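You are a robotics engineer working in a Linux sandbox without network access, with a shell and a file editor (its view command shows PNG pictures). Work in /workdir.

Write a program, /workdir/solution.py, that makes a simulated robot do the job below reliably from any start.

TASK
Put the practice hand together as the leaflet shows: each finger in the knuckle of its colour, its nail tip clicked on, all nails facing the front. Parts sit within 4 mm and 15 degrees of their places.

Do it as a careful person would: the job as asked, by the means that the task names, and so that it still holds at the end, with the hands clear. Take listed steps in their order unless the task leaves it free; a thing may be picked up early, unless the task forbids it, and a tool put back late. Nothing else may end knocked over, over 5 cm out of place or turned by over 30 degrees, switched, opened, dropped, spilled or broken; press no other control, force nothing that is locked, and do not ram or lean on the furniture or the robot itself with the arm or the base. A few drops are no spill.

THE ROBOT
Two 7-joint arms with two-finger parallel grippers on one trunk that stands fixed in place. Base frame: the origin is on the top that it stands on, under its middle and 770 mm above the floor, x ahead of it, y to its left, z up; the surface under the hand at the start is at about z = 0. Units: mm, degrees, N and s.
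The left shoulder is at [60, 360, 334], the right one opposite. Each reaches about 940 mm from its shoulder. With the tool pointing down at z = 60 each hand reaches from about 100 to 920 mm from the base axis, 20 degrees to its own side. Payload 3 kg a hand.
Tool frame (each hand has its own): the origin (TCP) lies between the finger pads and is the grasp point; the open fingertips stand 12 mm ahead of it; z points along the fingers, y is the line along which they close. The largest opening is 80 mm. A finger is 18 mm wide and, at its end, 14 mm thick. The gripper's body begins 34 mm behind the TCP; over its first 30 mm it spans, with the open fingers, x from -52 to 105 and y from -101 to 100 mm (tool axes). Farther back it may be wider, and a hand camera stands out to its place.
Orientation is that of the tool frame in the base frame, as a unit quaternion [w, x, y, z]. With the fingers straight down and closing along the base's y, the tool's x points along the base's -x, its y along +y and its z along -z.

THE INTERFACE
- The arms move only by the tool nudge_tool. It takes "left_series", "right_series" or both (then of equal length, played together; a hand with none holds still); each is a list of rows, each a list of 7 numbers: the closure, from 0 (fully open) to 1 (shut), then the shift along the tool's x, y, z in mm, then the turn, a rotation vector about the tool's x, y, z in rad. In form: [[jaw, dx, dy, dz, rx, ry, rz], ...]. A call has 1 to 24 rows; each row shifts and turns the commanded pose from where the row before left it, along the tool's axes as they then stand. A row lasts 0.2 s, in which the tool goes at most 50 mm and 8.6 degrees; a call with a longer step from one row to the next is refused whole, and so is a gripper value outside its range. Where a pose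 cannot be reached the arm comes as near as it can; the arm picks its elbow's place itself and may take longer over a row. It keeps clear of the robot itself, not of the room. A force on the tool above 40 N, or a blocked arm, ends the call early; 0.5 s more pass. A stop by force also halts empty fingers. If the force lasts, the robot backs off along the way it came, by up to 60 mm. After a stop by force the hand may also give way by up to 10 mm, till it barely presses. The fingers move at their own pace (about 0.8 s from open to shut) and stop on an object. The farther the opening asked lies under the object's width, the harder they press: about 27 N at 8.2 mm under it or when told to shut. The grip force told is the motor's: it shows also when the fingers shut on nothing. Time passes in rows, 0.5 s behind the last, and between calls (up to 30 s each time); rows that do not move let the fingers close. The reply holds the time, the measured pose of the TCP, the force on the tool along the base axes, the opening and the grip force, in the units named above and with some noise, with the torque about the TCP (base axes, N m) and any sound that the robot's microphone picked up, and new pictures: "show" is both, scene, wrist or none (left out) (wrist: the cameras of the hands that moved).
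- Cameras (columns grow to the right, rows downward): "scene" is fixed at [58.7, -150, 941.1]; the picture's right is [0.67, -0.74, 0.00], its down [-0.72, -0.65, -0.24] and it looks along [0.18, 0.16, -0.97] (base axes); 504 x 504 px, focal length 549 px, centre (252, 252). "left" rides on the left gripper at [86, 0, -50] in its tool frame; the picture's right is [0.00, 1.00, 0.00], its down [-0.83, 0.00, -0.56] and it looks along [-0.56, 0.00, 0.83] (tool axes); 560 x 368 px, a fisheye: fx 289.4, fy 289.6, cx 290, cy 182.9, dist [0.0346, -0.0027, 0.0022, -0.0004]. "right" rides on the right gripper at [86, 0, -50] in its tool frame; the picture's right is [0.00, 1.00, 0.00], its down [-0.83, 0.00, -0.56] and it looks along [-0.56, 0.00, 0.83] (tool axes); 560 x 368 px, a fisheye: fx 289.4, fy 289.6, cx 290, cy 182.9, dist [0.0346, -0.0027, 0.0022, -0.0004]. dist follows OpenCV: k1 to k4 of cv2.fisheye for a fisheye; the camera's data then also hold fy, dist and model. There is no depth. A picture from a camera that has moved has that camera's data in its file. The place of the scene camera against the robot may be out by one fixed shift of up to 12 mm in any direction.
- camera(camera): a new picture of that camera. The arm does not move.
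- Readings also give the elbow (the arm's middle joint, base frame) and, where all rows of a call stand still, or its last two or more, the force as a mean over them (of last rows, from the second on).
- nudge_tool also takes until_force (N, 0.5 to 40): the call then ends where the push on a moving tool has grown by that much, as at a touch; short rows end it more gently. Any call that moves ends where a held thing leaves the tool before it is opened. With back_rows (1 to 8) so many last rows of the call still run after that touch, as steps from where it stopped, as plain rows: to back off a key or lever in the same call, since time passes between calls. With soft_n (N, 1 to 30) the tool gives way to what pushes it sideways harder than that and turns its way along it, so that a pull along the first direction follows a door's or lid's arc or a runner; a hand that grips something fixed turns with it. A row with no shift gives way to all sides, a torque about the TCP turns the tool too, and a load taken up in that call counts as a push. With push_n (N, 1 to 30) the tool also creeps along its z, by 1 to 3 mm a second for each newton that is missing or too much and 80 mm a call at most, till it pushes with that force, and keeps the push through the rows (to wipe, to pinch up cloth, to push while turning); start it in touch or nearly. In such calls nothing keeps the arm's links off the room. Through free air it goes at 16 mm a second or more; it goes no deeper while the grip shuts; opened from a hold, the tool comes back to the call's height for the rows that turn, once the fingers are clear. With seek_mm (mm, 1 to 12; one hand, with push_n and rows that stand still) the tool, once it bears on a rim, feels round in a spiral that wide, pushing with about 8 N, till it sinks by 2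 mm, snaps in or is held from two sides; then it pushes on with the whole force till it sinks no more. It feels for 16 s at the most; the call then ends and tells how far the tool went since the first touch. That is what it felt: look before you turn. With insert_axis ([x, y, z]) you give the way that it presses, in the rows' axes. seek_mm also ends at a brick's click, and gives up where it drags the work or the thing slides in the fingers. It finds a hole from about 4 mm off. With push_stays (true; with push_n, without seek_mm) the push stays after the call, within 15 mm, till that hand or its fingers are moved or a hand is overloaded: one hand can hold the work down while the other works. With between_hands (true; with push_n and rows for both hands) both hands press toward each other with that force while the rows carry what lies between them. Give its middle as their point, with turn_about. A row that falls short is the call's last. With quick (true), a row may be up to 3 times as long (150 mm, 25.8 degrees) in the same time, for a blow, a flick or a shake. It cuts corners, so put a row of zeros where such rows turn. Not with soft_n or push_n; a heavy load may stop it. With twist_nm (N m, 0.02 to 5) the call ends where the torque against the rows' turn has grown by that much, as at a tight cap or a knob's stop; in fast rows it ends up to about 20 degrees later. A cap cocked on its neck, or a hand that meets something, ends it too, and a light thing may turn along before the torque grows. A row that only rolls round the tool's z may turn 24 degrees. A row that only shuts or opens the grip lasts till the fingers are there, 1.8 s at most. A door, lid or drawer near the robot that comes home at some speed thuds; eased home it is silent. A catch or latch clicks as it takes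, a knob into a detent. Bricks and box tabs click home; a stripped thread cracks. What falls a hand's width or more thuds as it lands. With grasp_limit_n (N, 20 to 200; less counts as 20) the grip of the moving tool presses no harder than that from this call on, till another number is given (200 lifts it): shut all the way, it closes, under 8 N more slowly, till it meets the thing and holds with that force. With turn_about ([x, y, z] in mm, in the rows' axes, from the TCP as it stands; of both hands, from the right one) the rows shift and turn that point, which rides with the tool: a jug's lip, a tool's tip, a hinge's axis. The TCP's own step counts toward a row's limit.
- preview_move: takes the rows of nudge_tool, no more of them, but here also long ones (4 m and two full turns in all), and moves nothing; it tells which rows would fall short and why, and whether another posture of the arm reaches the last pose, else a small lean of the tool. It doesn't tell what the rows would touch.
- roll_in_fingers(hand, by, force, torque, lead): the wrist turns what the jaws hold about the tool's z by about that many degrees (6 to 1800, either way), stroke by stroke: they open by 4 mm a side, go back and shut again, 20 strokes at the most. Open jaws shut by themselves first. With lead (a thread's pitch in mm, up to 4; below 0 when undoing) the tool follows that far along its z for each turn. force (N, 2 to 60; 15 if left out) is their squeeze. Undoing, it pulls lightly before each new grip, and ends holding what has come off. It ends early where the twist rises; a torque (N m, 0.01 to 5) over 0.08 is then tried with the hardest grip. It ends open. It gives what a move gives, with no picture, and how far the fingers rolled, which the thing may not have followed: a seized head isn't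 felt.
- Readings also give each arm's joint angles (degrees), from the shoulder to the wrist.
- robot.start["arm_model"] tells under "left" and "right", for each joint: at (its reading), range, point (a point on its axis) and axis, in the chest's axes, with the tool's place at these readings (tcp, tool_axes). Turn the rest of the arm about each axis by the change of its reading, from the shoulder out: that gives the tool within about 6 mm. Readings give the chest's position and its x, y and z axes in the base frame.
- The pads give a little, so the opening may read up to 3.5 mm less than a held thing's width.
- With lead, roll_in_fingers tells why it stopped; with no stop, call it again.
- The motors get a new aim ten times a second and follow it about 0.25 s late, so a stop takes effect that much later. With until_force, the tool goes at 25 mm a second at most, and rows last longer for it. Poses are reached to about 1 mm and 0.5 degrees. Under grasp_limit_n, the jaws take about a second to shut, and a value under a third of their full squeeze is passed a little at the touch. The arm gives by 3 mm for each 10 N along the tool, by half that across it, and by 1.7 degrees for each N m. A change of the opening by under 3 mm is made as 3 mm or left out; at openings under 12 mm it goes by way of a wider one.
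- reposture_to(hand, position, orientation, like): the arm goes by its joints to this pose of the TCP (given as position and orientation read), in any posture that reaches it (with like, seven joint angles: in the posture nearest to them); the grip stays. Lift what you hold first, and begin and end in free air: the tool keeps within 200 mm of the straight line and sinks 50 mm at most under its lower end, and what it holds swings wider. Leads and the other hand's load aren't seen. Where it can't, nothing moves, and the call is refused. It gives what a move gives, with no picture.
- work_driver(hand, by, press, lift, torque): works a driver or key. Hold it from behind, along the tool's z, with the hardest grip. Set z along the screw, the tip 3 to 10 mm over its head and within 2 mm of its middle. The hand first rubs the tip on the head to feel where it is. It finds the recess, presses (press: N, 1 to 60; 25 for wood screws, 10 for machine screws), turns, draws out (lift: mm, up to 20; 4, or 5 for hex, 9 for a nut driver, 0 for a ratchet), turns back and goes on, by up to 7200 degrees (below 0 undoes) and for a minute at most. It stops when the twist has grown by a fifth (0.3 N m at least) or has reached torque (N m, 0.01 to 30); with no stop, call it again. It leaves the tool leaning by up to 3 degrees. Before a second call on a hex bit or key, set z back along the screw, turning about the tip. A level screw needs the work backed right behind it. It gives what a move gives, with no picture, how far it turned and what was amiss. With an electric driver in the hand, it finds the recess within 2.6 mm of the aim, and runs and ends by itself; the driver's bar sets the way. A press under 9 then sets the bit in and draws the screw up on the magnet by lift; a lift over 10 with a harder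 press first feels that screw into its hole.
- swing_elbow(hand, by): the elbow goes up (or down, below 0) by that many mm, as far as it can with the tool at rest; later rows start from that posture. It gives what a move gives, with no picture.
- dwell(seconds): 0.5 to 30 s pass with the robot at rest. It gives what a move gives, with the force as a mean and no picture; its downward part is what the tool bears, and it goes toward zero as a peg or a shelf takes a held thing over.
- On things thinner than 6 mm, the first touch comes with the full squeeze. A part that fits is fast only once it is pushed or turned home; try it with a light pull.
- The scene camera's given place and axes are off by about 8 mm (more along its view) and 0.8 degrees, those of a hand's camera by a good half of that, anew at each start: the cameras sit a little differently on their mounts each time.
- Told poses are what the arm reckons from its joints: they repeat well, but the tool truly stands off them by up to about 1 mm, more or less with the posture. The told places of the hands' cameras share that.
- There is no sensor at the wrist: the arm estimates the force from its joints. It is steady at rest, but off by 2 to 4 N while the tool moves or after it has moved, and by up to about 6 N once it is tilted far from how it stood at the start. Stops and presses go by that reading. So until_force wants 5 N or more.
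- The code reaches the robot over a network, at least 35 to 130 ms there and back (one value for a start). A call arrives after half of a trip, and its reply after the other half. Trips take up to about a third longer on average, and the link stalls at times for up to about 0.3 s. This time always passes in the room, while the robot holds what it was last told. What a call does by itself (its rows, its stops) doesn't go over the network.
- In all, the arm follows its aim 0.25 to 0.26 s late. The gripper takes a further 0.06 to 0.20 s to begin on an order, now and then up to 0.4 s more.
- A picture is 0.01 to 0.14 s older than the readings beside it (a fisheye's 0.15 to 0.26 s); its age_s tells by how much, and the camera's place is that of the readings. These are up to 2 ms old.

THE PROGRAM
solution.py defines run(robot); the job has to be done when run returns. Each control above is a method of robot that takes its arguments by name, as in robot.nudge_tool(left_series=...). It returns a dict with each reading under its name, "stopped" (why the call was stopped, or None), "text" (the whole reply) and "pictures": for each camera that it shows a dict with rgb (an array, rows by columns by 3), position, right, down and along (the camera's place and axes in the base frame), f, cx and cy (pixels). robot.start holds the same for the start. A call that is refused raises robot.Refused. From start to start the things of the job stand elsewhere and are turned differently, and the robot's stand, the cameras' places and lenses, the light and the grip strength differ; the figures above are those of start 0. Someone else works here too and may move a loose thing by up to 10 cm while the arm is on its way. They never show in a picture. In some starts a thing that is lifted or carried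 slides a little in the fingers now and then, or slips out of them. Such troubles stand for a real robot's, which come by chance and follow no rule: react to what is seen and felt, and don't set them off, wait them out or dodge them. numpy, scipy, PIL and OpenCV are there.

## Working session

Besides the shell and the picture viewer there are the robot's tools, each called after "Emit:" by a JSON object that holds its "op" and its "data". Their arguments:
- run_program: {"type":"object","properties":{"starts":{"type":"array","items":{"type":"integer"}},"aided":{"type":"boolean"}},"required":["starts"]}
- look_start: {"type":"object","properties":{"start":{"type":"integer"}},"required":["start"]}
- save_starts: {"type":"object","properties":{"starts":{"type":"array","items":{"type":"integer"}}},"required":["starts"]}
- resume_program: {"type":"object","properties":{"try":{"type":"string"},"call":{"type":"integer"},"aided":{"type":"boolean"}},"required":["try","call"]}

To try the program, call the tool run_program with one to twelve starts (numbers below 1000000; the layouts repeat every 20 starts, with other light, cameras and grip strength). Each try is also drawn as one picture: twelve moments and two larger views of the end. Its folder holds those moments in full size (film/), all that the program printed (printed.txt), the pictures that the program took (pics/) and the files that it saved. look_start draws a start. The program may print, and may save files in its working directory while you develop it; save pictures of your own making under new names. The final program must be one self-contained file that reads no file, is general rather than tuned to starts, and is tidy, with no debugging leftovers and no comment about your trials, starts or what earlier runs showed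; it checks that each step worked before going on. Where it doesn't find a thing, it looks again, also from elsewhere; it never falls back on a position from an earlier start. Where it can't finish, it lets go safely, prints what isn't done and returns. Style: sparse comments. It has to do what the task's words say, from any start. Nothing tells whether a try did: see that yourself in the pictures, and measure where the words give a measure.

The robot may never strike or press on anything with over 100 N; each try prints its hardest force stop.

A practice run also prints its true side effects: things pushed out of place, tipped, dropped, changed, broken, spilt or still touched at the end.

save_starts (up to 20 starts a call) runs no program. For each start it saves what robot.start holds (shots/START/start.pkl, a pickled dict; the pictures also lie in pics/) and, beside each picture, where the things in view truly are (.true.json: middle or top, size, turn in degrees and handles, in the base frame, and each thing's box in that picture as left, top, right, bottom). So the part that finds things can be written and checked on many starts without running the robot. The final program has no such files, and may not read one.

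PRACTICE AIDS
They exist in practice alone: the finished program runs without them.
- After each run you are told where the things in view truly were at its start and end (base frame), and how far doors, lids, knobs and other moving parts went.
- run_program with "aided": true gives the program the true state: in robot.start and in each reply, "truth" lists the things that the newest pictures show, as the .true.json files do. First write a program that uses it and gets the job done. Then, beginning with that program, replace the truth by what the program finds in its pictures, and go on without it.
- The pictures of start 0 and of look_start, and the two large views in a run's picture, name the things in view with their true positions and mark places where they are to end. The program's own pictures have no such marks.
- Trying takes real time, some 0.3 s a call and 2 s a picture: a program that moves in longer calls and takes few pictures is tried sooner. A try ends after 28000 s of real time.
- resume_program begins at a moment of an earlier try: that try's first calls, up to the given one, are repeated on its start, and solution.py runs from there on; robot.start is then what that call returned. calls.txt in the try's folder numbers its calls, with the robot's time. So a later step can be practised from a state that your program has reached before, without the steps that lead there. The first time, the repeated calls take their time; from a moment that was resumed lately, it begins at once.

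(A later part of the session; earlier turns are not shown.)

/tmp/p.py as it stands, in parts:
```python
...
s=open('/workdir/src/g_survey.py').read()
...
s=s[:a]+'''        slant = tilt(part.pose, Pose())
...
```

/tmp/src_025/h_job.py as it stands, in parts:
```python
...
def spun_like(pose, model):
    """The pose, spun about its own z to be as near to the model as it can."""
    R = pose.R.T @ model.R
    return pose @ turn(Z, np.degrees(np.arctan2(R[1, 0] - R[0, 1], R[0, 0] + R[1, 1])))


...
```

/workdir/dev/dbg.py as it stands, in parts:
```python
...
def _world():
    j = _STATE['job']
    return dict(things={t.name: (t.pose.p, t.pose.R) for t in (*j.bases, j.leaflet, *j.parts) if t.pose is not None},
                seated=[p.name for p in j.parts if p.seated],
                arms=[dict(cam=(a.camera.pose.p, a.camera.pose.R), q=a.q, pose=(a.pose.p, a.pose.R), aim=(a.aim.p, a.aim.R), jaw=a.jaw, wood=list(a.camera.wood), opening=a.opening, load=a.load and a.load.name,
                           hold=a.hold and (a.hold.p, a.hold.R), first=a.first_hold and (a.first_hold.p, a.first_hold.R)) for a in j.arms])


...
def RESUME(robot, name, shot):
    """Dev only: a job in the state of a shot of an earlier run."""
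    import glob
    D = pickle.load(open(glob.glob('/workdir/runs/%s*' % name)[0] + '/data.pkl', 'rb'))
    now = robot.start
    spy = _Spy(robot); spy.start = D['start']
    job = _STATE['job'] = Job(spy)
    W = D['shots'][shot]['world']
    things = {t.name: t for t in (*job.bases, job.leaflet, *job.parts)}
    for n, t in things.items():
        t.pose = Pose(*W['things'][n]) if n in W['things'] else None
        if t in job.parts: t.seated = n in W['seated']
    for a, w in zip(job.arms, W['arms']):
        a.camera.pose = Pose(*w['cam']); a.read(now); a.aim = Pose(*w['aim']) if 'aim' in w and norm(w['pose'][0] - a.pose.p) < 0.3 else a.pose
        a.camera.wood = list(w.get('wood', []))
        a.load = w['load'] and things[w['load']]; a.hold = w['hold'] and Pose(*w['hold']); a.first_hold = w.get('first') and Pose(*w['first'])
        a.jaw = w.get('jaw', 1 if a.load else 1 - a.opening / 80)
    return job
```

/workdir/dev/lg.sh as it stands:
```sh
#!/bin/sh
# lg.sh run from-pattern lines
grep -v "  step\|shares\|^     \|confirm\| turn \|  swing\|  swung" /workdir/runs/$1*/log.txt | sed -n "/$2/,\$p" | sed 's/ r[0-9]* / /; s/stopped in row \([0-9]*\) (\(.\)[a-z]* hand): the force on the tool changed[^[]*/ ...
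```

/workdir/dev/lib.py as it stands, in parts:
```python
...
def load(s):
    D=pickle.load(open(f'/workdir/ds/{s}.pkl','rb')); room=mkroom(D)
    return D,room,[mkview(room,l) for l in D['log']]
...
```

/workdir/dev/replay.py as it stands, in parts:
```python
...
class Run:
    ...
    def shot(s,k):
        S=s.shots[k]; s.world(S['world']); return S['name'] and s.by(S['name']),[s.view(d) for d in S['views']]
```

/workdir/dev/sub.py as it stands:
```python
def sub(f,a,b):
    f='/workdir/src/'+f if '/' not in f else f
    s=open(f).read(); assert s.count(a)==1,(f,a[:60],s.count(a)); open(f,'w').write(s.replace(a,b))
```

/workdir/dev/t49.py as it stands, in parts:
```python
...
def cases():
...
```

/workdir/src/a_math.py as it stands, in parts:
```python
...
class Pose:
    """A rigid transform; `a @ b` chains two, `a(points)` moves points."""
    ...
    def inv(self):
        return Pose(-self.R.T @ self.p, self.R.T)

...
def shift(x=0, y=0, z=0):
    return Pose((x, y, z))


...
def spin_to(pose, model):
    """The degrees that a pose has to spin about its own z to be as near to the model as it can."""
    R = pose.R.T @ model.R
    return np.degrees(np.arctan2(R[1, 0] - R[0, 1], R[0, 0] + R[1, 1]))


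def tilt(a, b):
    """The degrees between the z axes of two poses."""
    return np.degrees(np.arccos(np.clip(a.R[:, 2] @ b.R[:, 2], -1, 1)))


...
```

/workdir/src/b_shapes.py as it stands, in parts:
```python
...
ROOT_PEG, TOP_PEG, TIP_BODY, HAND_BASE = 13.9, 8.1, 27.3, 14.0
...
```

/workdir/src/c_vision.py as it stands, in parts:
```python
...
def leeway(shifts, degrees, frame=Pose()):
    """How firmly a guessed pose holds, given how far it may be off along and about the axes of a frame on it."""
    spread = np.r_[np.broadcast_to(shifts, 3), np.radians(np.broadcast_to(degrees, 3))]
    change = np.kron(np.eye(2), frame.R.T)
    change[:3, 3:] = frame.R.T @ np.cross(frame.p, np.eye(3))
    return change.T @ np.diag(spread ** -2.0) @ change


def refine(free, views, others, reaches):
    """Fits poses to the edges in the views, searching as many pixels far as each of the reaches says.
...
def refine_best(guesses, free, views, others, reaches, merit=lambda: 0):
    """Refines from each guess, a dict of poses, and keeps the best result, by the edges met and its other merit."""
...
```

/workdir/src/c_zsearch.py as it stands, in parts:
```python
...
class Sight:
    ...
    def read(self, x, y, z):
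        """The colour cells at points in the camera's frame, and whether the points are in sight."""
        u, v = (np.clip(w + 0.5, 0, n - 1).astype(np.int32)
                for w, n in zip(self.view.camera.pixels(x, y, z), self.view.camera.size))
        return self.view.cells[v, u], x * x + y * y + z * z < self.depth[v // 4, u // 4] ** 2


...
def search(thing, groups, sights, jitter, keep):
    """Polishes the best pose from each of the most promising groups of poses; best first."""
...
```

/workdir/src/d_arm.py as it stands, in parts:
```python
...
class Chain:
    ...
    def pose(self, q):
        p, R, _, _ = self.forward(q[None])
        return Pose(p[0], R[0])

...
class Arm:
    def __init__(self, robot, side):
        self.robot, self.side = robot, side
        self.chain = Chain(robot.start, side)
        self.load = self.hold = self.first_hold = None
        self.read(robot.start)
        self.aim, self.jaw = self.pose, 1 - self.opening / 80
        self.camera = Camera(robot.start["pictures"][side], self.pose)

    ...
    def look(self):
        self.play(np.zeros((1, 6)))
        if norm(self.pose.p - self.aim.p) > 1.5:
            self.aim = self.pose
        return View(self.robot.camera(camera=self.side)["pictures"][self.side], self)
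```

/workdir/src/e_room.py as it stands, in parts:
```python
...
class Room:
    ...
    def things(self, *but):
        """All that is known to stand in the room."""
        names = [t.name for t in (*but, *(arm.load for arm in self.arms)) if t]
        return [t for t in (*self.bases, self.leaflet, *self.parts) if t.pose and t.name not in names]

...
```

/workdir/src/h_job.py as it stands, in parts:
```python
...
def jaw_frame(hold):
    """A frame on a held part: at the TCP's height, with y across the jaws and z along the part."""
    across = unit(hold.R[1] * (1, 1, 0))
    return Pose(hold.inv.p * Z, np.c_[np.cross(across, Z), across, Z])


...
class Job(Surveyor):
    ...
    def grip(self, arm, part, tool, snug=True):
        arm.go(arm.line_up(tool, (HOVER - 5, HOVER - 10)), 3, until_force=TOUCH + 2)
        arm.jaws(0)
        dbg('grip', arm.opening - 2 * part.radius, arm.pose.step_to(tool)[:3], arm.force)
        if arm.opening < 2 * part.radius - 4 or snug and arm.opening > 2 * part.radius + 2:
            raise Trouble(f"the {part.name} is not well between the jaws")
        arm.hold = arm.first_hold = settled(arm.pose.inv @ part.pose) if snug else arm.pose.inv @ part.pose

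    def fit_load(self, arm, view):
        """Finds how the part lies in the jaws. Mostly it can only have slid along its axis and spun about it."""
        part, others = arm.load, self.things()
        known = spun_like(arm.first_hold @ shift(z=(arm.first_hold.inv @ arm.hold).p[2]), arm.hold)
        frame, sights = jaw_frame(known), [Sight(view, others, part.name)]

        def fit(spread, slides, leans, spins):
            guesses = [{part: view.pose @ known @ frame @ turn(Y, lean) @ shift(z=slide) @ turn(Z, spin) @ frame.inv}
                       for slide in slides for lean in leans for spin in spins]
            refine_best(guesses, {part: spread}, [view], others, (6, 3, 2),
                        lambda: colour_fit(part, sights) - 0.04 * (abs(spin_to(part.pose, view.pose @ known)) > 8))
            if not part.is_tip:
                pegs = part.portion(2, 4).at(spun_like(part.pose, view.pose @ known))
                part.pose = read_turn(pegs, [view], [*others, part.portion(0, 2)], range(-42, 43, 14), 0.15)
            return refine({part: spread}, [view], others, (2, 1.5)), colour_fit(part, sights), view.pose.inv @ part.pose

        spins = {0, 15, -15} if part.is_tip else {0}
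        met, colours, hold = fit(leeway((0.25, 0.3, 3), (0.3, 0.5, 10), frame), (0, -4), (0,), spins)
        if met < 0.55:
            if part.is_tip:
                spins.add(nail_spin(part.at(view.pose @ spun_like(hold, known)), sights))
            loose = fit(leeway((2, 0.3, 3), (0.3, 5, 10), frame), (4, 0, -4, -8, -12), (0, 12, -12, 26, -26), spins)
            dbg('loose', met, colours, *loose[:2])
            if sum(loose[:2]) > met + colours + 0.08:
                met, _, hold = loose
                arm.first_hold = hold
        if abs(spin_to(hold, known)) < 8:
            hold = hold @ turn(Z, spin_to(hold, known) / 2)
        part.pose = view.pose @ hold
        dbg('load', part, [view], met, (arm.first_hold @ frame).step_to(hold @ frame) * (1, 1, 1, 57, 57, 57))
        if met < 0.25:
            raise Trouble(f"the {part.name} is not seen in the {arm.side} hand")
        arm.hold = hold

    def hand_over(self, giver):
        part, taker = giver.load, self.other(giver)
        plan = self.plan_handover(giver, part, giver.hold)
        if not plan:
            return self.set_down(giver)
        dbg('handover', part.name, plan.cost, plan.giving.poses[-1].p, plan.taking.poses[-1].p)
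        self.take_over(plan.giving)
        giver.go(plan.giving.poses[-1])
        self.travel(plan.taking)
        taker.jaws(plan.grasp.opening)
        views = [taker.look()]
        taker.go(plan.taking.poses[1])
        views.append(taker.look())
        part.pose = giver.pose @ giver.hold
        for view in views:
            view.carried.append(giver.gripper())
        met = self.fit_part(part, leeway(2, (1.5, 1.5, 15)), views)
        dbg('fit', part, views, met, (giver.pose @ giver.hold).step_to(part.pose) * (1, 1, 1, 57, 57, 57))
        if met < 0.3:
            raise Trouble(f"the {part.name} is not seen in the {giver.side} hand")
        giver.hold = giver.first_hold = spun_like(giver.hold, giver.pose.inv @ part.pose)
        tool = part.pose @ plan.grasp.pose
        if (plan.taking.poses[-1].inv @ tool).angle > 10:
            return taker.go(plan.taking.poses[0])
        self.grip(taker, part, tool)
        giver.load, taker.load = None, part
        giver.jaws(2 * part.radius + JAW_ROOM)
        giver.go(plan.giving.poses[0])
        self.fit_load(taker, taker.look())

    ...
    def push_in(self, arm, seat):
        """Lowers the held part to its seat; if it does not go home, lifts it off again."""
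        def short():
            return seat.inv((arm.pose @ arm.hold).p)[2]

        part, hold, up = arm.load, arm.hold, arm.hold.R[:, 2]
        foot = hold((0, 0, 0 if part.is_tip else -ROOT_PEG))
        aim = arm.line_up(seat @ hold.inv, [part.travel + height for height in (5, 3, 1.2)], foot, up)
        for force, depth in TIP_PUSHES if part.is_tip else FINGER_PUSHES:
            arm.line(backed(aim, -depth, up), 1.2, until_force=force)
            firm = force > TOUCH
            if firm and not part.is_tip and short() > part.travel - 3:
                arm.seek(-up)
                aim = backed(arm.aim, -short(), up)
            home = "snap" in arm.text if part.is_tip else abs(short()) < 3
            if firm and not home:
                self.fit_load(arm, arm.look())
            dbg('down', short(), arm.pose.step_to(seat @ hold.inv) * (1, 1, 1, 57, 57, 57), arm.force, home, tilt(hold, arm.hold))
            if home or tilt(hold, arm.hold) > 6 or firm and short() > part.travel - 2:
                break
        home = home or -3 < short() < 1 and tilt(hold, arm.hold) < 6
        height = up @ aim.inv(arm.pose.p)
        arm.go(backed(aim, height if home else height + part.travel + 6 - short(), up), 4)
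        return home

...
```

```bash
cd /workdir/dev; sh lg.sh 044_start108 'c' 90 175
```

```text
c4 t505 down 15.56 [-0.23 -0.42 15.56 0.14 -0.17 -0.01] [-0.3 1.7 2.1] False 0.00
c6 t516 !nudge_tool stopped in row 2 (left hand): it sank and bears again, or is held from two sides; the commanded pose is now the measured one []
c8 t517 loose 0.40 0.64 0.75 0.72
c8 t517 load#0 thumb finger 0.75 [ 0. 0. 0. -0. 0. -3.06]
c8 t517 down 9.45 [-0.09 -3.56 10.2 -0.22 0.64 0.14] [-0.2 1.8 2.4] False 11.74
c9 t520 pushed False 11.74
c10 t522 set down thumb finger [439.75 270.99 39.8 ]
c29 t564 parts 1 0 0
c29 t564 fetch thumb finger right 2.23 True
c36 t580 fit#1 thumb finger 0.73 [ 0.17 -0.55 0.03 -0. 0.01 5.83]
c40 t587 grip -0.40 [-0.08 -0.29 -0.12] [0.6 0.8 0.6]
c44 t590 load#2 thumb finger 0.74 [-0.02 -0.14 0.69 -0.04 0.15 -0.35]
c45 t593 !reposture_to stopped (right hand): the held thing left the tool; the commanded pose is now the measured one ['heard: thud']
c45 t593 trouble#3 the thumb finger slipped out @ assemble:1646 step:1662 insert:1781 take_over:1183 travel:1117 <genexpr>:1117 swing:962 read:899
c74 t641 bases ['nail tip board', 'practice hand', 'finger block']
c74 t641 either way [np.float32(26400.297), np.float32(-9242.631)]
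c74 t641 bases met 0.71
c111 t703 calibrated 0.81 [array([-0.67, 4.56, 2.58, -0.61, -0.16, -0.09]), array([-1.08, -0.4 , -1.55, -0. , 0.06, -0.51])]
c111 t703 parts 6 1 1
c123 t731 parts 1 0 0
c123 t731 survey#4 
c123 t731 fetch thumb finger right 6.26 False
c133 t761 fit#5 thumb finger 0.68 [-0.06 -0.56 -0.63 -0.91 0.71 -9.7 ]
c137 t768 grip -1.50 [-0.06 -0.16 -0.47] [-0.5 0.3 -0.2]
c141 t772 load#6 thumb finger 0.76 [ 0.02 -0.07 -0.47 0.02 -0.05 12.1 ]
c141 t772 handover thumb finger 4.60 [470.07 -5.79 331.88] [470. 17.32 347.32]
c152 t791 fit#7 thumb finger 0.75 [-0.02 -1.56 3.95 2.31 -1.93 -5.25]
c156 t797 grip -1.20 [-0.48 0.02 0.32] [0.7 2.8 3.7]
c160 t800 load#8 thumb finger 0.76 [0.13 0.07 0.12 0.14 0. 0.41]
c163 t809 !reposture_to stopped (left hand): the held thing left the tool; the commanded pose is now the measured one ['heard: thud']
c163 t809 trouble#9 the thumb finger slipped out @ assemble:1646 step:1662 insert:1781 take_over:1183 travel:1117 swing:962 read:899
c197 t865 bases ['nail tip board', 'practice hand', 'finger block']
c197 t865 either way [np.float32(23988.129), np.float32(-8657.678)]
c197 t865 bases met 0.75
c236 t927 calibrated 0.82 [array([-0.39, 4.57, 2.53, -0.61, -0.19, -0.08]), array([-1.25, 0.51, -1.73, 0.15, 0.06, -0.51])]
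c236 t927 parts 6 0 0
c236 t927 survey#10 
c236 t927 fetch thumb finger right 1.64 False
c246 t976 fit#11 thumb finger 0.76 [ 0.37 -0.87 -0.5 -0.65 -0.71 4.72]
c250 t983 grip -1.20 [-0.14 -0.08 0.04] [0. 0.5 0.7]
c252 t986 set down thumb finger [437.77 269.92 15.22]
c269 t1037 parts 1 0 0
c269 t1037 fetch thumb finger left 5.82 False
c278 t1083 fit#12 thumb finger 0.60 [-0.18 1.26 -1.49 2.88 0.82 9.32]
c282 t1089 grip -1.50 [ 0.07 -0.15 -0.06] [ 0.4 -0.6 1.9]
c286 t1093 load#13 thumb finger 0.65 [-0.13 0.22 -0.29 -0.13 -0.78 8.69]
c286 t1093 handover thumb finger 3.84 [399.78 6.43 329.73] [400. -10.35 352.2 ]
c297 t1115 fit#14 thumb finger 0.68 [ -0.65 -1.77 2.88 -1.09 -0.57 -21.6 ]
c298 t1117 handover thumb finger 5.23 [329.78 6.14 271.94] [330. -17.32 287.32]
c310 t1146 fit#15 thumb finger 0.67 [ 0.58 -2.03 3.49 -0.68 -0.69 0.64]
c314 t1152 grip -1.20 [ 0.26 -0.55 -0.34] [-2.7 -0.9 0. ]
c318 t1156 load#16 thumb finger 0.62 [ 0.24 -0.11 0.17 -0.17 -0.33 -0.87]
c325 t1168 load#17 thumb finger 0.67 [ 0.21 -0.02 0.2 -0.43 -0.51 -1.26]
c325 t1168 base#18 practice hand 0.75 [-0.18 -0.98 -0. 0. 0. 0.19]
c325 t1168 socket 0.92 [ 0.05 -0.09 0. ]
c328 t1175 load#19 thumb finger 0.65 [ 0.22 -0.02 0.21 -0.43 -0.46 -0.6 ]
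c328 t1175 base#20 practice hand 0.59 [ 1.73 0.31 -0. -0. -0. -0. ]
c328 t1175 socket 0.61 [ 0.1 0.39 -0. ]
c331 t1178 load#21 thumb finger 0.67 [ 0.2 -0.07 0.25 -0.38 -0.27 -0.87]
c331 t1178 base#22 practice hand 0.63 [ 0.17 0.22 -0. -0. -0. 0.07]
c331 t1178 socket 0.66 [0.11 0.19 0. ]
c335 t1184 down 1.54 [-0.36 -0.16 1.54 -0.07 0.22 -0.06] [1. 1.6 1.4] True 0.00
c340 t1189 seated#23 thumb finger
c346 t1198 end
```

```bash
cd /workdir/dev; cat > t122.py <<'EOF'
from replay import *
import re
res=[]
for d in sorted(sum([glob.glob('/workdir/runs/%s*'%n) for n in sys.argv[1:]],[])):
    n=d.split('/')[-1]; r=Run(n); j=r.job
    L=open(d+'/log.txt').read().split('\n'); cases=[]; loads=[]; first=False
    for l in L:
        if ' fetch ' in l: first=True; loads=[]
        m=re.search(r' load#(\d+) ',l)
        if m: loads.append(int(m[1]))
        m=re.search(r'r\d+ down (\S+) ',l)
        if m and first: cases.append((loads[-3:],float(m[1]))); first=False
    for ks,short in cases:
        out=[]
        for k in ks:
            p,(v,)=r.shot(k); arm=v.arm; rec=p.pose; h=v.pose.inv@rec; fr=jaw_frame(h); others=j.things()
            F=(0,0,0 if p.is_tip else -ROOT_PEG)
            m0=refine({p:leeway(0.01,0.01)},[v],others,(1.5,))
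            lw=leeway((2,0.3,3),(0.3,5,3),fr)
            gs=[{p:Pose(rec.p+v.pose.R@(a*np.array([1,0,-0.8])),rec.R)} for a in (0,1.5,-1.5)]
            refine_best(gs,{p:lw},[v],others,(4,3,2)); m1=refine({p:lw},[v],others,(2,1.5))
            df=(v.pose.inv@p.pose)(F)-h(F); out.append((m0,m1-m0,df[0],df[2],tilt(rec,p.pose)))
        o=np.mean(out,0); res.append((n[-3:],ks[-1],p.name,short,o,np.std(out,0)[2]))
pickle.dump(res,open('/tmp/r%s.pkl'%sys.argv[1],'wb'))
EOF
(python3 t122.py 043 034 > /tmp/a.txt 2>&1 & python3 t122.py 042 038 > /tmp/b.txt 2>&1; wait); cat /tmp/a.txt /tmp/b.txt | tail -5; python3 - <<'EOF'
import pickle,numpy as np
np.set_printoptions(suppress=True,precision=2,linewidth=200)
R=pickle.load(open('/tmp/r043.pkl','rb'))+pickle.load(open('/tmp/r042.pkl','rb'))
for kind in ('finger','tip'):
    g=np.array([r[4] for r in R if r[2].endswith(kind) and r[3]<3 and not r[2].startswith('index f')]); print(kind,len(g),'met0 gain dx dz tilt\n',np.percentile(g,[2,16,50,84,98],axis=0))
for r in R:
    if r[3]>3 or r[4][1]>0.06: print(*r[:5],'%.2f'%r[5])
EOF
```

```text
finger 138 met0 gain dx dz tilt
 [[ 0.64 -0.   -0.82 -0.1   0.18]
 [ 0.68  0.   -0.28  0.15  0.35]
 [ 0.73  0.02 -0.11  0.4   0.67]
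 [ 0.77  0.04  0.01  0.7   1.14]
 [ 0.81  0.1   0.19  1.32  2.34]]
tip 174 met0 gain dx dz tilt
 [[ 0.58  0.   -1.46 -0.34  0.1 ]
 [ 0.67  0.01 -0.77  0.01  0.31]
 [ 0.75  0.03 -0.31  0.35  0.76]
 [ 0.81  0.09  0.04  0.89  1.6 ]
 [ 0.84  0.17  0.56  1.85  2.81]]
t52 25 index finger 2.71 [ 0.6   0.15 -2.27  2.45  0.81] 0.20
t52 45 thumb finger 0.87 [ 0.66  0.08 -0.26  1.25  2.16] 0.40
t53 25 index finger 0.63 [ 0.73  0.07 -0.87  1.18  0.55] 0.24
t54 43 thumb finger 1.45 [ 0.6   0.1  -1.3   1.53  0.91] 0.05
t54 78 index nail tip -0.61 [ 0.71  0.08 -1.18  1.16  1.48] 0.33
t54 92 little nail tip -0.87 [ 0.76  0.08 -0.53  0.63  1.06] 0.06
t55 25 index finger 1.26 [ 0.65  0.11 -1.04  1.41  0.62] 0.07
t55 80 little nail tip -0.53 [ 0.7   0.08 -0.72  1.08  2.31] 0.22
t55 109 ring nail tip -0.37 [ 0.73  0.1  -0.92  1.5   2.36] 0.02
t56 106 index nail tip -0.47 [0.65 0.1  0.2  0.34 2.13] 0.17
t57 25 index finger 0.82 [ 0.76  0.08 -0.75  1.07  0.72] 0.13
t57 63 middle nail tip -0.0 [ 0.66  0.08 -0.7   0.94  2.17] 0.08
t57 101 index nail tip 0.07 [ 0.69  0.08 -1.11  1.42  1.92] 0.07
t58 54 ring nail tip -0.75 [ 0.64  0.12 -0.48  0.04  2.58] 0.31
t58 104 middle nail tip -0.65 [ 0.74  0.1  -1.08  1.26  1.73] 0.03
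t59 46 thumb finger 5.45 [ 0.59  0.18 -2.75  2.68  0.19] 0.21
t59 58 middle nail tip -0.06 [ 0.6   0.2  -0.46  0.54  0.76] 0.03
t59 110 little nail tip -0.35 [ 0.77  0.12 -1.18  1.38  1.39] 0.02
100 92 middle nail tip -0.91 [ 0.71  0.11 -1.38  1.36  0.98] 0.14
100 106 index nail tip -0.85 [ 0.71  0.11 -1.4   1.82  2.39] 0.08
102 45 thumb finger 1.12 [ 0.64  0.06 -0.41  1.34  2.32] 0.08
102 92 little nail tip -0.15 [ 0.71  0.08  1.05 -0.44  1.19] 0.12
103 54 index nail tip -1.07 [ 0.77  0.06 -0.71  0.6   0.78] 0.11
103 92 ring nail tip -0.88 [ 0.79  0.08 -0.88  1.06  1.26] 0.19
104 25 index finger 1.43 [ 0.64  0.09 -1.28  1.47  0.44] 0.28
104 84 little nail tip -0.99 [ 0.68  0.08 -0.03  0.21  0.97] 0.13
104 96 thumb nail tip -0.82 [ 0.69  0.09 -0.66  0.51  0.96] 0.10
105 107 middle nail tip 0.38 [ 0.73  0.08 -0.76  0.82  1.33] 0.19
105 121 little nail tip 0.7 [ 0.75  0.07 -0.56  0.71  1.71] 0.07
106 34 little finger 12.56 [ 0.58  0.03 -0.15  0.43  0.88] 0.09
106 46 thumb finger 0.74 [ 0.68  0.08 -0.24  1.31  2.37] 0.26
106 69 index nail tip -1.15 [ 0.67  0.06 -0.47  0.14  1.34] 0.23
106 95 middle nail tip 0.09 [ 0.66  0.11 -0.99  1.33  2.6 ] 0.05
107 25 index finger 16.7 [ 0.66  0.12 -2.9   2.87  0.66] 0.29
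107 43 thumb finger 0.95 [ 0.71  0.06 -0.82  1.1   1.18] 0.14
107 54 ring nail tip -0.99 [0.59 0.11 0.11 0.35 2.62] 0.03
108 46 thumb finger 14.34 [ 0.68  0.12 -0.12  1.34  2.56] 0.12
108 134 little nail tip 9.47 [ 0.6   0.17 -2.41  1.68  2.38] 0.50
108 157 thumb nail tip 0.86 [ 0.55  0.17 -0.94  0.93  1.12] 0.26
108 172 ring nail tip 1.42 [ 0.69  0.1  -1.85  2.57  2.91] 0.04
110 16 ring finger 8.06 [ 0.76  0.02 -0.16  0.51  0.75] 0.07
110 26 index finger 0.7 [ 0.7   0.06 -0.72  0.95  0.44] 0.24
110 67 index nail tip -0.42 [ 0.71  0.07 -0.95  1.03  1.21] 0.42
110 91 thumb nail tip -0.55 [ 0.58  0.07 -1.61  1.88  1.71] 0.63
111 7 middle finger 12.34 [ 0.71  0.01 -0.02  0.21  0.44] 0.04
111 25 index finger 13.29 [ 0.69  0.03 -0.49  0.51  0.51] 0.18
111 43 thumb finger 11.82 [0.74 0.   0.44 0.07 1.16] 0.24
111 57 middle nail tip 6.1 [ 0.6   0.01  0.18 -0.35  1.33] 0.22
111 71 ring nail tip -0.71 [ 0.55  0.11 -1.43  1.17  0.52] 0.58
111 83 index nail tip -0.94 [ 0.72  0.06 -0.68  0.64  0.99] 0.22
111 109 thumb nail tip 0.32 [ 0.59  0.17 -1.34  1.66  1.98] 0.18
t60 78 thumb nail tip 0.48 [ 0.64  0.1  -1.28  1.47  1.66] 0.12
t60 92 middle nail tip -0.69 [ 0.63  0.19 -1.08  1.33  2.2 ] 0.06
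t60 106 index nail tip 0.63 [ 0.63  0.15 -1.35  1.94  3.41] 0.20
t63 43 thumb finger 0.65 [ 0.69  0.11 -0.61  0.96  1.19] 0.07
t63 54 index nail tip -0.52 [0.56 0.11 0.2  0.34 3.44] 0.03
t63 81 thumb nail tip 6.92 [ 0.73  0.01  0.14 -0.03  0.34] 0.11
t63 174 thumb nail tip 0.27 [ 0.63  0.17 -0.9   0.76  0.53] 0.19
t63 188 ring nail tip 1.3 [ 0.6   0.22 -1.73  2.41  3.34] 0.03
t63 201 middle nail tip -0.55 [0.59 0.06 0.13 0.06 0.9 ] 0.11
t64 108 middle nail tip 0.75 [ 0.69  0.12 -1.49  1.49  1.49] 0.21
t65 28 index finger 3.21 [ 0.79  0.   -0.05  0.14  0.2 ] 0.02
t65 104 middle nail tip 1.65 [ 0.6   0.15 -1.26  1.62  1.74] 0.29
t65 118 little nail tip 0.2 [ 0.7   0.06 -0.08  0.38  2.26] 0.14
t67 43 thumb finger 0.78 [ 0.66  0.08 -0.08  0.81  2.01] 0.03
t67 106 index nail tip -0.68 [ 0.67  0.07 -0.93  0.88  0.86] 0.24
t68 46 thumb finger 0.93 [0.72 0.07 0.27 0.93 2.5 ] 0.08
t68 100 little nail tip 1.24 [ 0.62  0.17 -1.29  1.78  2.69] 0.10
t71 45 thumb finger 0.36 [0.67 0.07 0.13 0.49 1.74] 0.36
t71 56 middle nail tip -0.83 [ 0.68  0.1  -0.77  0.71  0.92] 0.04
t71 80 index nail tip -0.6 [ 0.68  0.11 -1.12  0.93  1.12] 0.24
t71 106 thumb nail tip 0.08 [ 0.68  0.12 -0.8   0.91  0.44] 0.05
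t74 92 little nail tip -1.13 [ 0.73  0.07 -0.59  0.84  1.68] 0.17
t75 83 little nail tip 6.99 [ 0.59  0.07 -0.99  1.25  1.76] 0.18
t75 102 thumb nail tip -0.06 [ 0.62  0.09 -0.54  0.7   1.41] 0.13
t77 46 thumb finger 0.85 [ 0.64  0.11 -0.01  1.09  2.51] 0.04
t80 106 index nail tip -1.12 [ 0.71  0.1  -0.13  0.45  1.84] 0.05
t83 25 index finger 1.68 [ 0.72  0.08 -1.1   1.33  0.38] 0.46
t83 34 little finger 12.7 [ 0.7   0.   -0.17  0.39  0.62] 0.06
t84 46 thumb finger 1.28 [ 0.74  0.09 -0.51  1.02  1.33] 0.09
t86 25 index finger 2.15 [ 0.63  0.16 -2.11  2.35  0.44] 0.17
t86 46 thumb finger 1.3 [ 0.71  0.11 -0.56  1.35  1.95] 0.09
t86 95 middle nail tip -0.46 [ 0.75  0.08 -0.57  0.53  0.76] 0.01
t95 25 index finger 0.27 [ 0.74  0.07 -0.69  1.02  0.59] 0.17
t95 97 thumb nail tip 0.07 [ 0.68  0.09 -0.64  0.63  0.88] 0.03
t97 25 index finger 0.24 [ 0.63  0.19 -2.29  0.62  1.35] 1.25
t97 47 thumb finger 0.31 [ 0.73  0.07 -0.06  0.58  1.14] 0.01
```

```bash
cd /workdir/dev; cat > /tmp/q.py <<'EOF'
import pickle,numpy as np,re,glob
np.set_printoptions(suppress=True,precision=2,linewidth=200)
R=pickle.load(open('/tmp/r043.pkl','rb'))+pickle.load(open('/tmp/r042.pkl','rb'))
def ho(n,k):
    d=[x for x in glob.glob('/workdir/runs/0[34]*') if x.endswith(n) and x.split('/')[-1][:3] in('043','042','038','034')][0]
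    L=open(d+'/log.txt').read(); i=L.index('load#%d '%k); return 'handover' in L[L.rfind(' fetch ',0,i):i]
for kind in ('finger','tip'):
  for h in (False,True):
    g=np.array([(r[3],*r[4]) for r in R if r[2].endswith(kind) and r[3]<3 and ho(r[0],r[1])==h and not r[2].startswith('index f')])
    s,dz,dx=g[:,0],g[:,4],g[:,3]; a=np.polyfit(dz,s,1)
    print(kind,h,len(g),'short %.2f+-%.2f'%(s.mean(),s.std()),'dz %.2f+-%.2f'%(dz.mean(),dz.std()),'dx %.2f+-%.2f'%(dx.mean(),dx.std()),'fit',a,'resid %.2f'%(s-np.polyval(a,dz)).std(),'full %.2f'%(s-dz).std(),'gain %.3f'%g[:,2].mean())
EOF
python3 /tmp/q.py
```

```text
finger False 123 short 0.23+-0.42 dz 0.39+-0.29 dx -0.16+-0.22 fit [0.3  0.11] resid 0.41 full 0.46 gain 0.021
finger True 15 short -0.01+-2.03 dz 0.82+-0.42 dx -0.10+-0.29 fit [ 3.69 -3.05] resid 1.33 full 1.74 gain 0.062
tip False 118 short -0.77+-0.41 dz 0.29+-0.36 dx -0.26+-0.40 fit [ 0.34 -0.86] resid 0.39 full 0.46 gain 0.034
tip True 56 short -0.34+-0.76 dz 0.78+-0.67 dx -0.61+-0.55 fit [ 0.72 -0.9 ] resid 0.59 full 0.62 gain 0.073
```

```bash
cd /workdir/dev; cat > /tmp/p.py <<'EOF'
from sub import sub
sub('h_job.py',"def fit_load(self, arm, view):","def fit_load(self, arm, view, play=1):")
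sub('h_job.py',"fit(leeway((0.25, 0.3, 3), (0.3, 0.5, 10), frame), (0, -4), (0,), spins)","fit(leeway((play / 4, 0.3, 3), (0.3, play / 2, 10), frame), (0, -4), (0,), spins)")
EOF
PYTHONPATH=. python3 /tmp/p.py
cat > t123.py <<'EOF'
from replay import *
import re
res=[]
for d in sorted(sum([glob.glob('/workdir/runs/%s*'%n) for n in sys.argv[1:]],[])):
    n=d.split('/')[-1]; r=Run(n); j=r.job
    L=open(d+'/log.txt').read().split('\n'); cases=[]; loads=[]; first=False
    for l in L:
        if ' fetch ' in l: first=False
        if ' handover ' in l: first=True; loads=[]
        m=re.search(r' load#(\d+) ',l)
        if m: loads.append(int(m[1]))
        m=re.search(r'r\d+ down (\S+) ',l)
        if m and first: cases.append((loads[:],float(m[1]))); first=False
    for ks,short in cases:
        if len(ks)!=4: continue
        out=[]
        for play,later,upd in ((1,1,0),(5,1,1),(3,1,1),(5,2,2),(3,3,0),(2,2,2)):
            h=f=None
            for i,k in enumerate(ks):
                p,(v,)=r.shot(k); arm=v.arm; rec=v.pose.inv@p.pose
                if h: arm.hold,arm.first_hold=h,f
                elif arm.hold is not None and tilt(arm.hold,arm.first_hold)>0.01: arm.first_hold=arm.hold
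                j.fit_load(arm,v,later if i else play)
                if upd==2 or upd and not i: arm.first_hold=arm.hold
                h,f=arm.hold,arm.first_hold
            F=(0,0,0 if p.is_tip else -ROOT_PEG); df=h(F)-rec(F); out.append((df[0],df[2],tilt(h,rec),spin_to(h,rec)))
        res.append((n[-3:],ks[-1],p.name,short,np.array(out)))
pickle.dump(res,open('/tmp/h%s.pkl'%sys.argv[1],'wb'))
EOF
(python3 t123.py 043 034 > /tmp/a.txt 2>&1 & python3 t123.py 042 038 > /tmp/b.txt 2>&1; wait); cat /tmp/a.txt /tmp/b.txt | tail -5; cat > /tmp/q.py <<'EOF'
import pickle,numpy as np
np.set_printoptions(suppress=True,precision=2,linewidth=200)
R=pickle.load(open('/tmp/h043.pkl','rb'))+pickle.load(open('/tmp/h042.pkl','rb'))
for kind in ('finger','tip'):
    G=[r for r in R if r[2].endswith(kind) and -3<r[3]<3]; s=np.array([r[3] for r in G]); A=np.array([r[4] for r in G])
    e=s[:,None]-A[:,:,1]
    print(kind,len(G),'resid mean',e.mean(0),'sd',e.std(0),'dx',A[:,:,0].mean(0),'maxtilt',A[:,:,2].max(0))
for r in R:
    if abs(r[3])>3: print(*r[:4],r[4][:,0])
EOF
python3 /tmp/q.py
```

```text
finger 13 resid mean [ 0.78  0.05  0.35 -0.08  0.43  0.19] sd [0.35 0.31 0.32 0.24 0.3  0.3 ] dx [ 0.    0.02  0.08  0.01 -0.03 -0.01] maxtilt [0.   2.51 1.58 2.66 1.72 2.04]
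tip 56 resid mean [-0.34 -0.76 -0.61 -0.99 -0.51 -0.87] sd [0.76 0.69 0.71 0.61 0.83 0.64] dx [ 0.   -0.24 -0.14 -0.55 -0.09 -0.47] maxtilt [2.55 9.11 3.48 4.65 4.48 4.27]
t57 47 thumb finger -5.21 [-0.54 -1.01 -0.53  0.34  0.04  0.09]
t59 46 thumb finger 5.45 [-0.   -2.52 -2.53 -2.57 -2.32 -2.84]
108 46 thumb finger 14.34 [ 0.    0.06  0.11 -0.03  0.26  0.04]
t65 50 thumb finger -5.02 [0.   0.55 0.62 0.62 0.65 0.66]
```

```bash
cd /workdir/dev; sh lg.sh 034_start57 'load#47' 16 150; echo; sh lg.sh 038_start65 'load#50' 16 150; grep -h -E ' down -[2-9]' ../runs/0{33,34,38,42,43}*/log.txt | cut -c1-110; grep -l -E ' down -[2-9]' ../runs/0{33,34,38,42,43}*/log.txt
```

```text
c306 t510 load#47 thumb finger 0.63 [-0.02 -0.03 0.14 -0.2 0.12 1.86]
c306 t510 base#48 practice hand 0.47 [-0.1 -0.1 -0. 0. -0. 0.07]
c306 t510 socket 0.64 [-0.46 0.27 -0. ]
c311 t530 !nudge_tool stopped in row 2 (left hand): it sank and bears again, or is held from two sides; the commanded pose is now the measured one []
c311 t530 down -5.21 [ 7.25 1.03 -5.48 0.28 0.03 1.03] [-0.8 0.4 1.9] True
c316 t534 seated#49 thumb finger
c317 t536 fetch middle nail tip left 4.37 True
c327 t553 fit#50 middle nail tip 0.84 [ 0.56 -0.14 0.53 0.42 -0.08 -4.23]
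c331 t559 grip 0.00 [-0.53 0.07 -0.55] [-0.7 -2. -0.8]
c335 t563 load#51 middle nail tip 0.73 [-0.02 -0.2 -0.09 0.07 0.15 0.69]
c342 t576 load#52 middle nail tip 0.75 [ 0.06 -0.24 -0.27 0.23 0.07 0.88]
c342 t576 base#53 practice hand 0.44 [-0.48 -1.12 -0. -0. 0. -0.17]
c342 t576 base#54 middle finger 0.37 [-0.55 -1.18 -0.01 0.81 -0.4 -0.11]
c342 t576 trouble#55 the place of the middle nail tip is not where it was @ assemble:1529 step:1543 insert:1665
c370 t617 bases ['nail tip board', 'practice hand', 'finger block']
c370 t617 either way [np.float32(28082.41), np.float32(-10993.184)]

c396 t683 load#50 thumb finger 0.73 [-0.12 -0.14 0.14 0.13 0.5 -2.96]
c396 t683 base#51 practice hand 0.64 [-0.03 0.05 -0. -0. 0. -0.01]
c396 t683 socket 0.81 [0.08 0.16 0. ]
c401 t697 down -5.02 [ 5.26 5.86 -5.09 0.09 0.07 0.44] [-5.3 3.4 6.7] True
c406 t702 seated#52 thumb finger
c407 t703 fetch ring nail tip left 1.29 True
c416 t722 fit#53 ring nail tip 0.83 [-0.1 0.09 -0.12 -0.04 0.16 0.22]
c420 t728 grip -0.20 [ 0.17 0.05 -0.3 ] [-0.9 0.3 -2.2]
c424 t732 load#54 ring nail tip 0.80 [-0.04 0.56 0.59 -0.07 0.11 -0.66]
c427 t736 load#55 ring nail tip 0.80 [ 0.09 0.56 0.42 -0.14 0.02 -0.83]
c427 t736 base#56 practice hand 0.56 [ 1.38 -0.83 -0. 0. -0. 0.18]
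c427 t736 base#57 ring finger 0.50 [ 1.63 -1. -0. 0.73 1.36 -0.04]
c427 t736 trouble#58 the place of the ring nail tip is not where it was @ assemble:1555 step:1571 insert:1695
c455 t784 bases ['nail tip board', 'practice hand', 'finger block']
c455 t784 either way [np.float32(25603.82), np.float32(-10416.781)]
c455 t784 bases met 0.66
c237 t406 r370 down -4.15 [ 5.22 -5.84 -4.08 -0.42 -0.12  1.18] [0.2 1.  1.1] True
c311 t530 r465 down -5.21 [ 7.25  1.03 -5.48  0.28  0.03  1.03] [-0.8  0.4  1.9] True
c401 t697 r744 down -5.02 [ 5.26  5.86 -5.09  0.09  0.07  0.44] [-5.3  3.4  6.7] True
c401 t631 r673 down -5.50 [ 2.06 -0.1  -5.11  0.15  0.    0.27] [1.1 1.7 2.9] True
../runs/033_start43/log.txt
../runs/034_start57/log.txt
../runs/038_start65/log.txt
../runs/043_start108/log.txt
```

```bash
cd /workdir/dev; cat > /tmp/p.py <<'EOF'
from sub import sub
sub('h_job.py',"else abs(short()) < 3","else bool(arm.stopped) and short() < 3")
EOF
PYTHONPATH=. python3 /tmp/p.py
python3 - <<'EOF'
s=open('t123.py').read()
s=s.replace("if ' fetch ' in l: first=False","if ' fetch ' in l: first=True; loads=[]").replace("if ' handover ' in l: first=True; loads=[]","if ' handover ' in l: first=False")
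s=s.replace("((1,1,0),(5,1,1),(3,1,1),(5,2,2),(3,3,0),(2,2,2))","((1,1,0),(1,1,2),(2,2,2))").replace("/tmp/h%s","/tmp/n%s")
s=s.replace("        if len(ks)!=4: continue\n","        if len(ks)!=4: continue\n        if r.shots[ks[0]]['name']=='index finger': continue\n")
open('t124.py','w').write(s)
EOF
(python3 t124.py 043 > /tmp/a.txt 2>&1 & python3 t124.py 042 038 > /tmp/b.txt 2>&1; wait); cat /tmp/a.txt /tmp/b.txt | tail -5; sed -i 's#/tmp/h0#/tmp/n0#g' /tmp/q.py; python3 /tmp/q.py
```

```text
finger 94 resid mean [ 0.22  0.14 -0.02] sd [0.39 0.38 0.37] dx [ 0.   -0.06 -0.09] maxtilt [0.   0.45 1.92]
tip 90 resid mean [-0.76 -0.84 -0.96] sd [0.41 0.37 0.4 ] dx [ 0.01 -0.07 -0.18] maxtilt [7.09 6.8  6.77]
106 34 little finger 12.56 [ 0.   -0.15 -0.07]
110 16 ring finger 8.06 [-0.   -0.06 -0.06]
111 7 middle finger 12.34 [-0.    0.08  0.07]
111 43 thumb finger 11.82 [-0.    0.29  0.57]
t83 34 little finger 12.7 [ 0.   -0.11 -0.2 ]
```

```bash
cd /workdir/dev; cat > /tmp/p.py <<'EOF'
from sub import sub
sub('h_job.py',"def fit_load(self, arm, view, play=1):","def fit_load(self, arm, view, play=1.4):")
sub('h_job.py',"""        part, others = arm.load, self.things()
        known = spun_like(arm.first_hold @ shift(z=(arm.first_hold.inv @ arm.hold).p[2]), arm.hold)
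""","""        part, known, others = arm.load, arm.hold, self.things()
""")
sub('h_job.py',"""                met, _, hold = loose
                arm.first_hold = hold
""","""                met, _, hold = loose
""")
sub('h_job.py',"(arm.first_hold @ frame).step_to","(known @ frame).step_to")
sub('h_job.py',"arm.hold = arm.first_hold = settled","arm.hold = settled")
sub('h_job.py',"giver.hold = giver.first_hold = spun_like","giver.hold = spun_like")
sub('h_job.py',"self.fit_load(taker, taker.look())","self.fit_load(taker, taker.look(), play=5)")
sub('d_arm.py',"self.load = self.hold = self.first_hold = None","self.load = self.hold = None")
s=open('dbg.py').read()
s=s.replace(", first=a.first_hold and (a.first_hold.p, a.first_hold.R))",")").replace("; a.first_hold = w.get('first') and Pose(*w['first'])","")
open('dbg.py','w').write(s)
EOF
PYTHONPATH=. python3 /tmp/p.py; grep -n first_hold ../src/*.py dbg.py; python3 - <<'EOF'
import pickle,numpy as np
np.set_printoptions(suppress=True,precision=2,linewidth=200)
for f in ('n043','n042','h043','h042'):
    for r in pickle.load(open('/tmp/%s.pkl'%f,'rb')):
        if r[4][:,2].max()>3.5 or np.abs(r[4][:,3]).max()>7: print(f,*r[:4],'tilt',r[4][:,2],'spin',r[4][:,3],'dx',r[4][:,0])
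EOF
```

```text
n042 t67 54 ring nail tip -1.28 tilt [7.09 6.8  6.77] spin [4.49 3.75 3.68] dx [1.09 1.12 1.12]
h043 t57 115 thumb nail tip 0.35 tilt [0.04 0.44 0.42 0.78 0.05 0.76] spin [7.81 5.13 4.9  3.41 7.66 3.42] dx [ 0.   -0.39 -0.37 -0.67 -0.14 -0.68]
h043 t59 96 ring nail tip -0.39 tilt [2.55 9.11 3.48 4.65 4.48 4.27] spin [-1.25 -1.58 -1.57 -1.06 -2.03 -0.84] dx [-0.03 -0.06  0.57  0.44  0.97  0.43]
h043 108 46 thumb finger 14.34 tilt [0.   2.4  1.95 2.64 1.58 2.31] spin [ 0.   39.67 39.63 39.69 39.72 39.7 ] dx [ 0.    0.06  0.11 -0.03  0.26  0.04]
```

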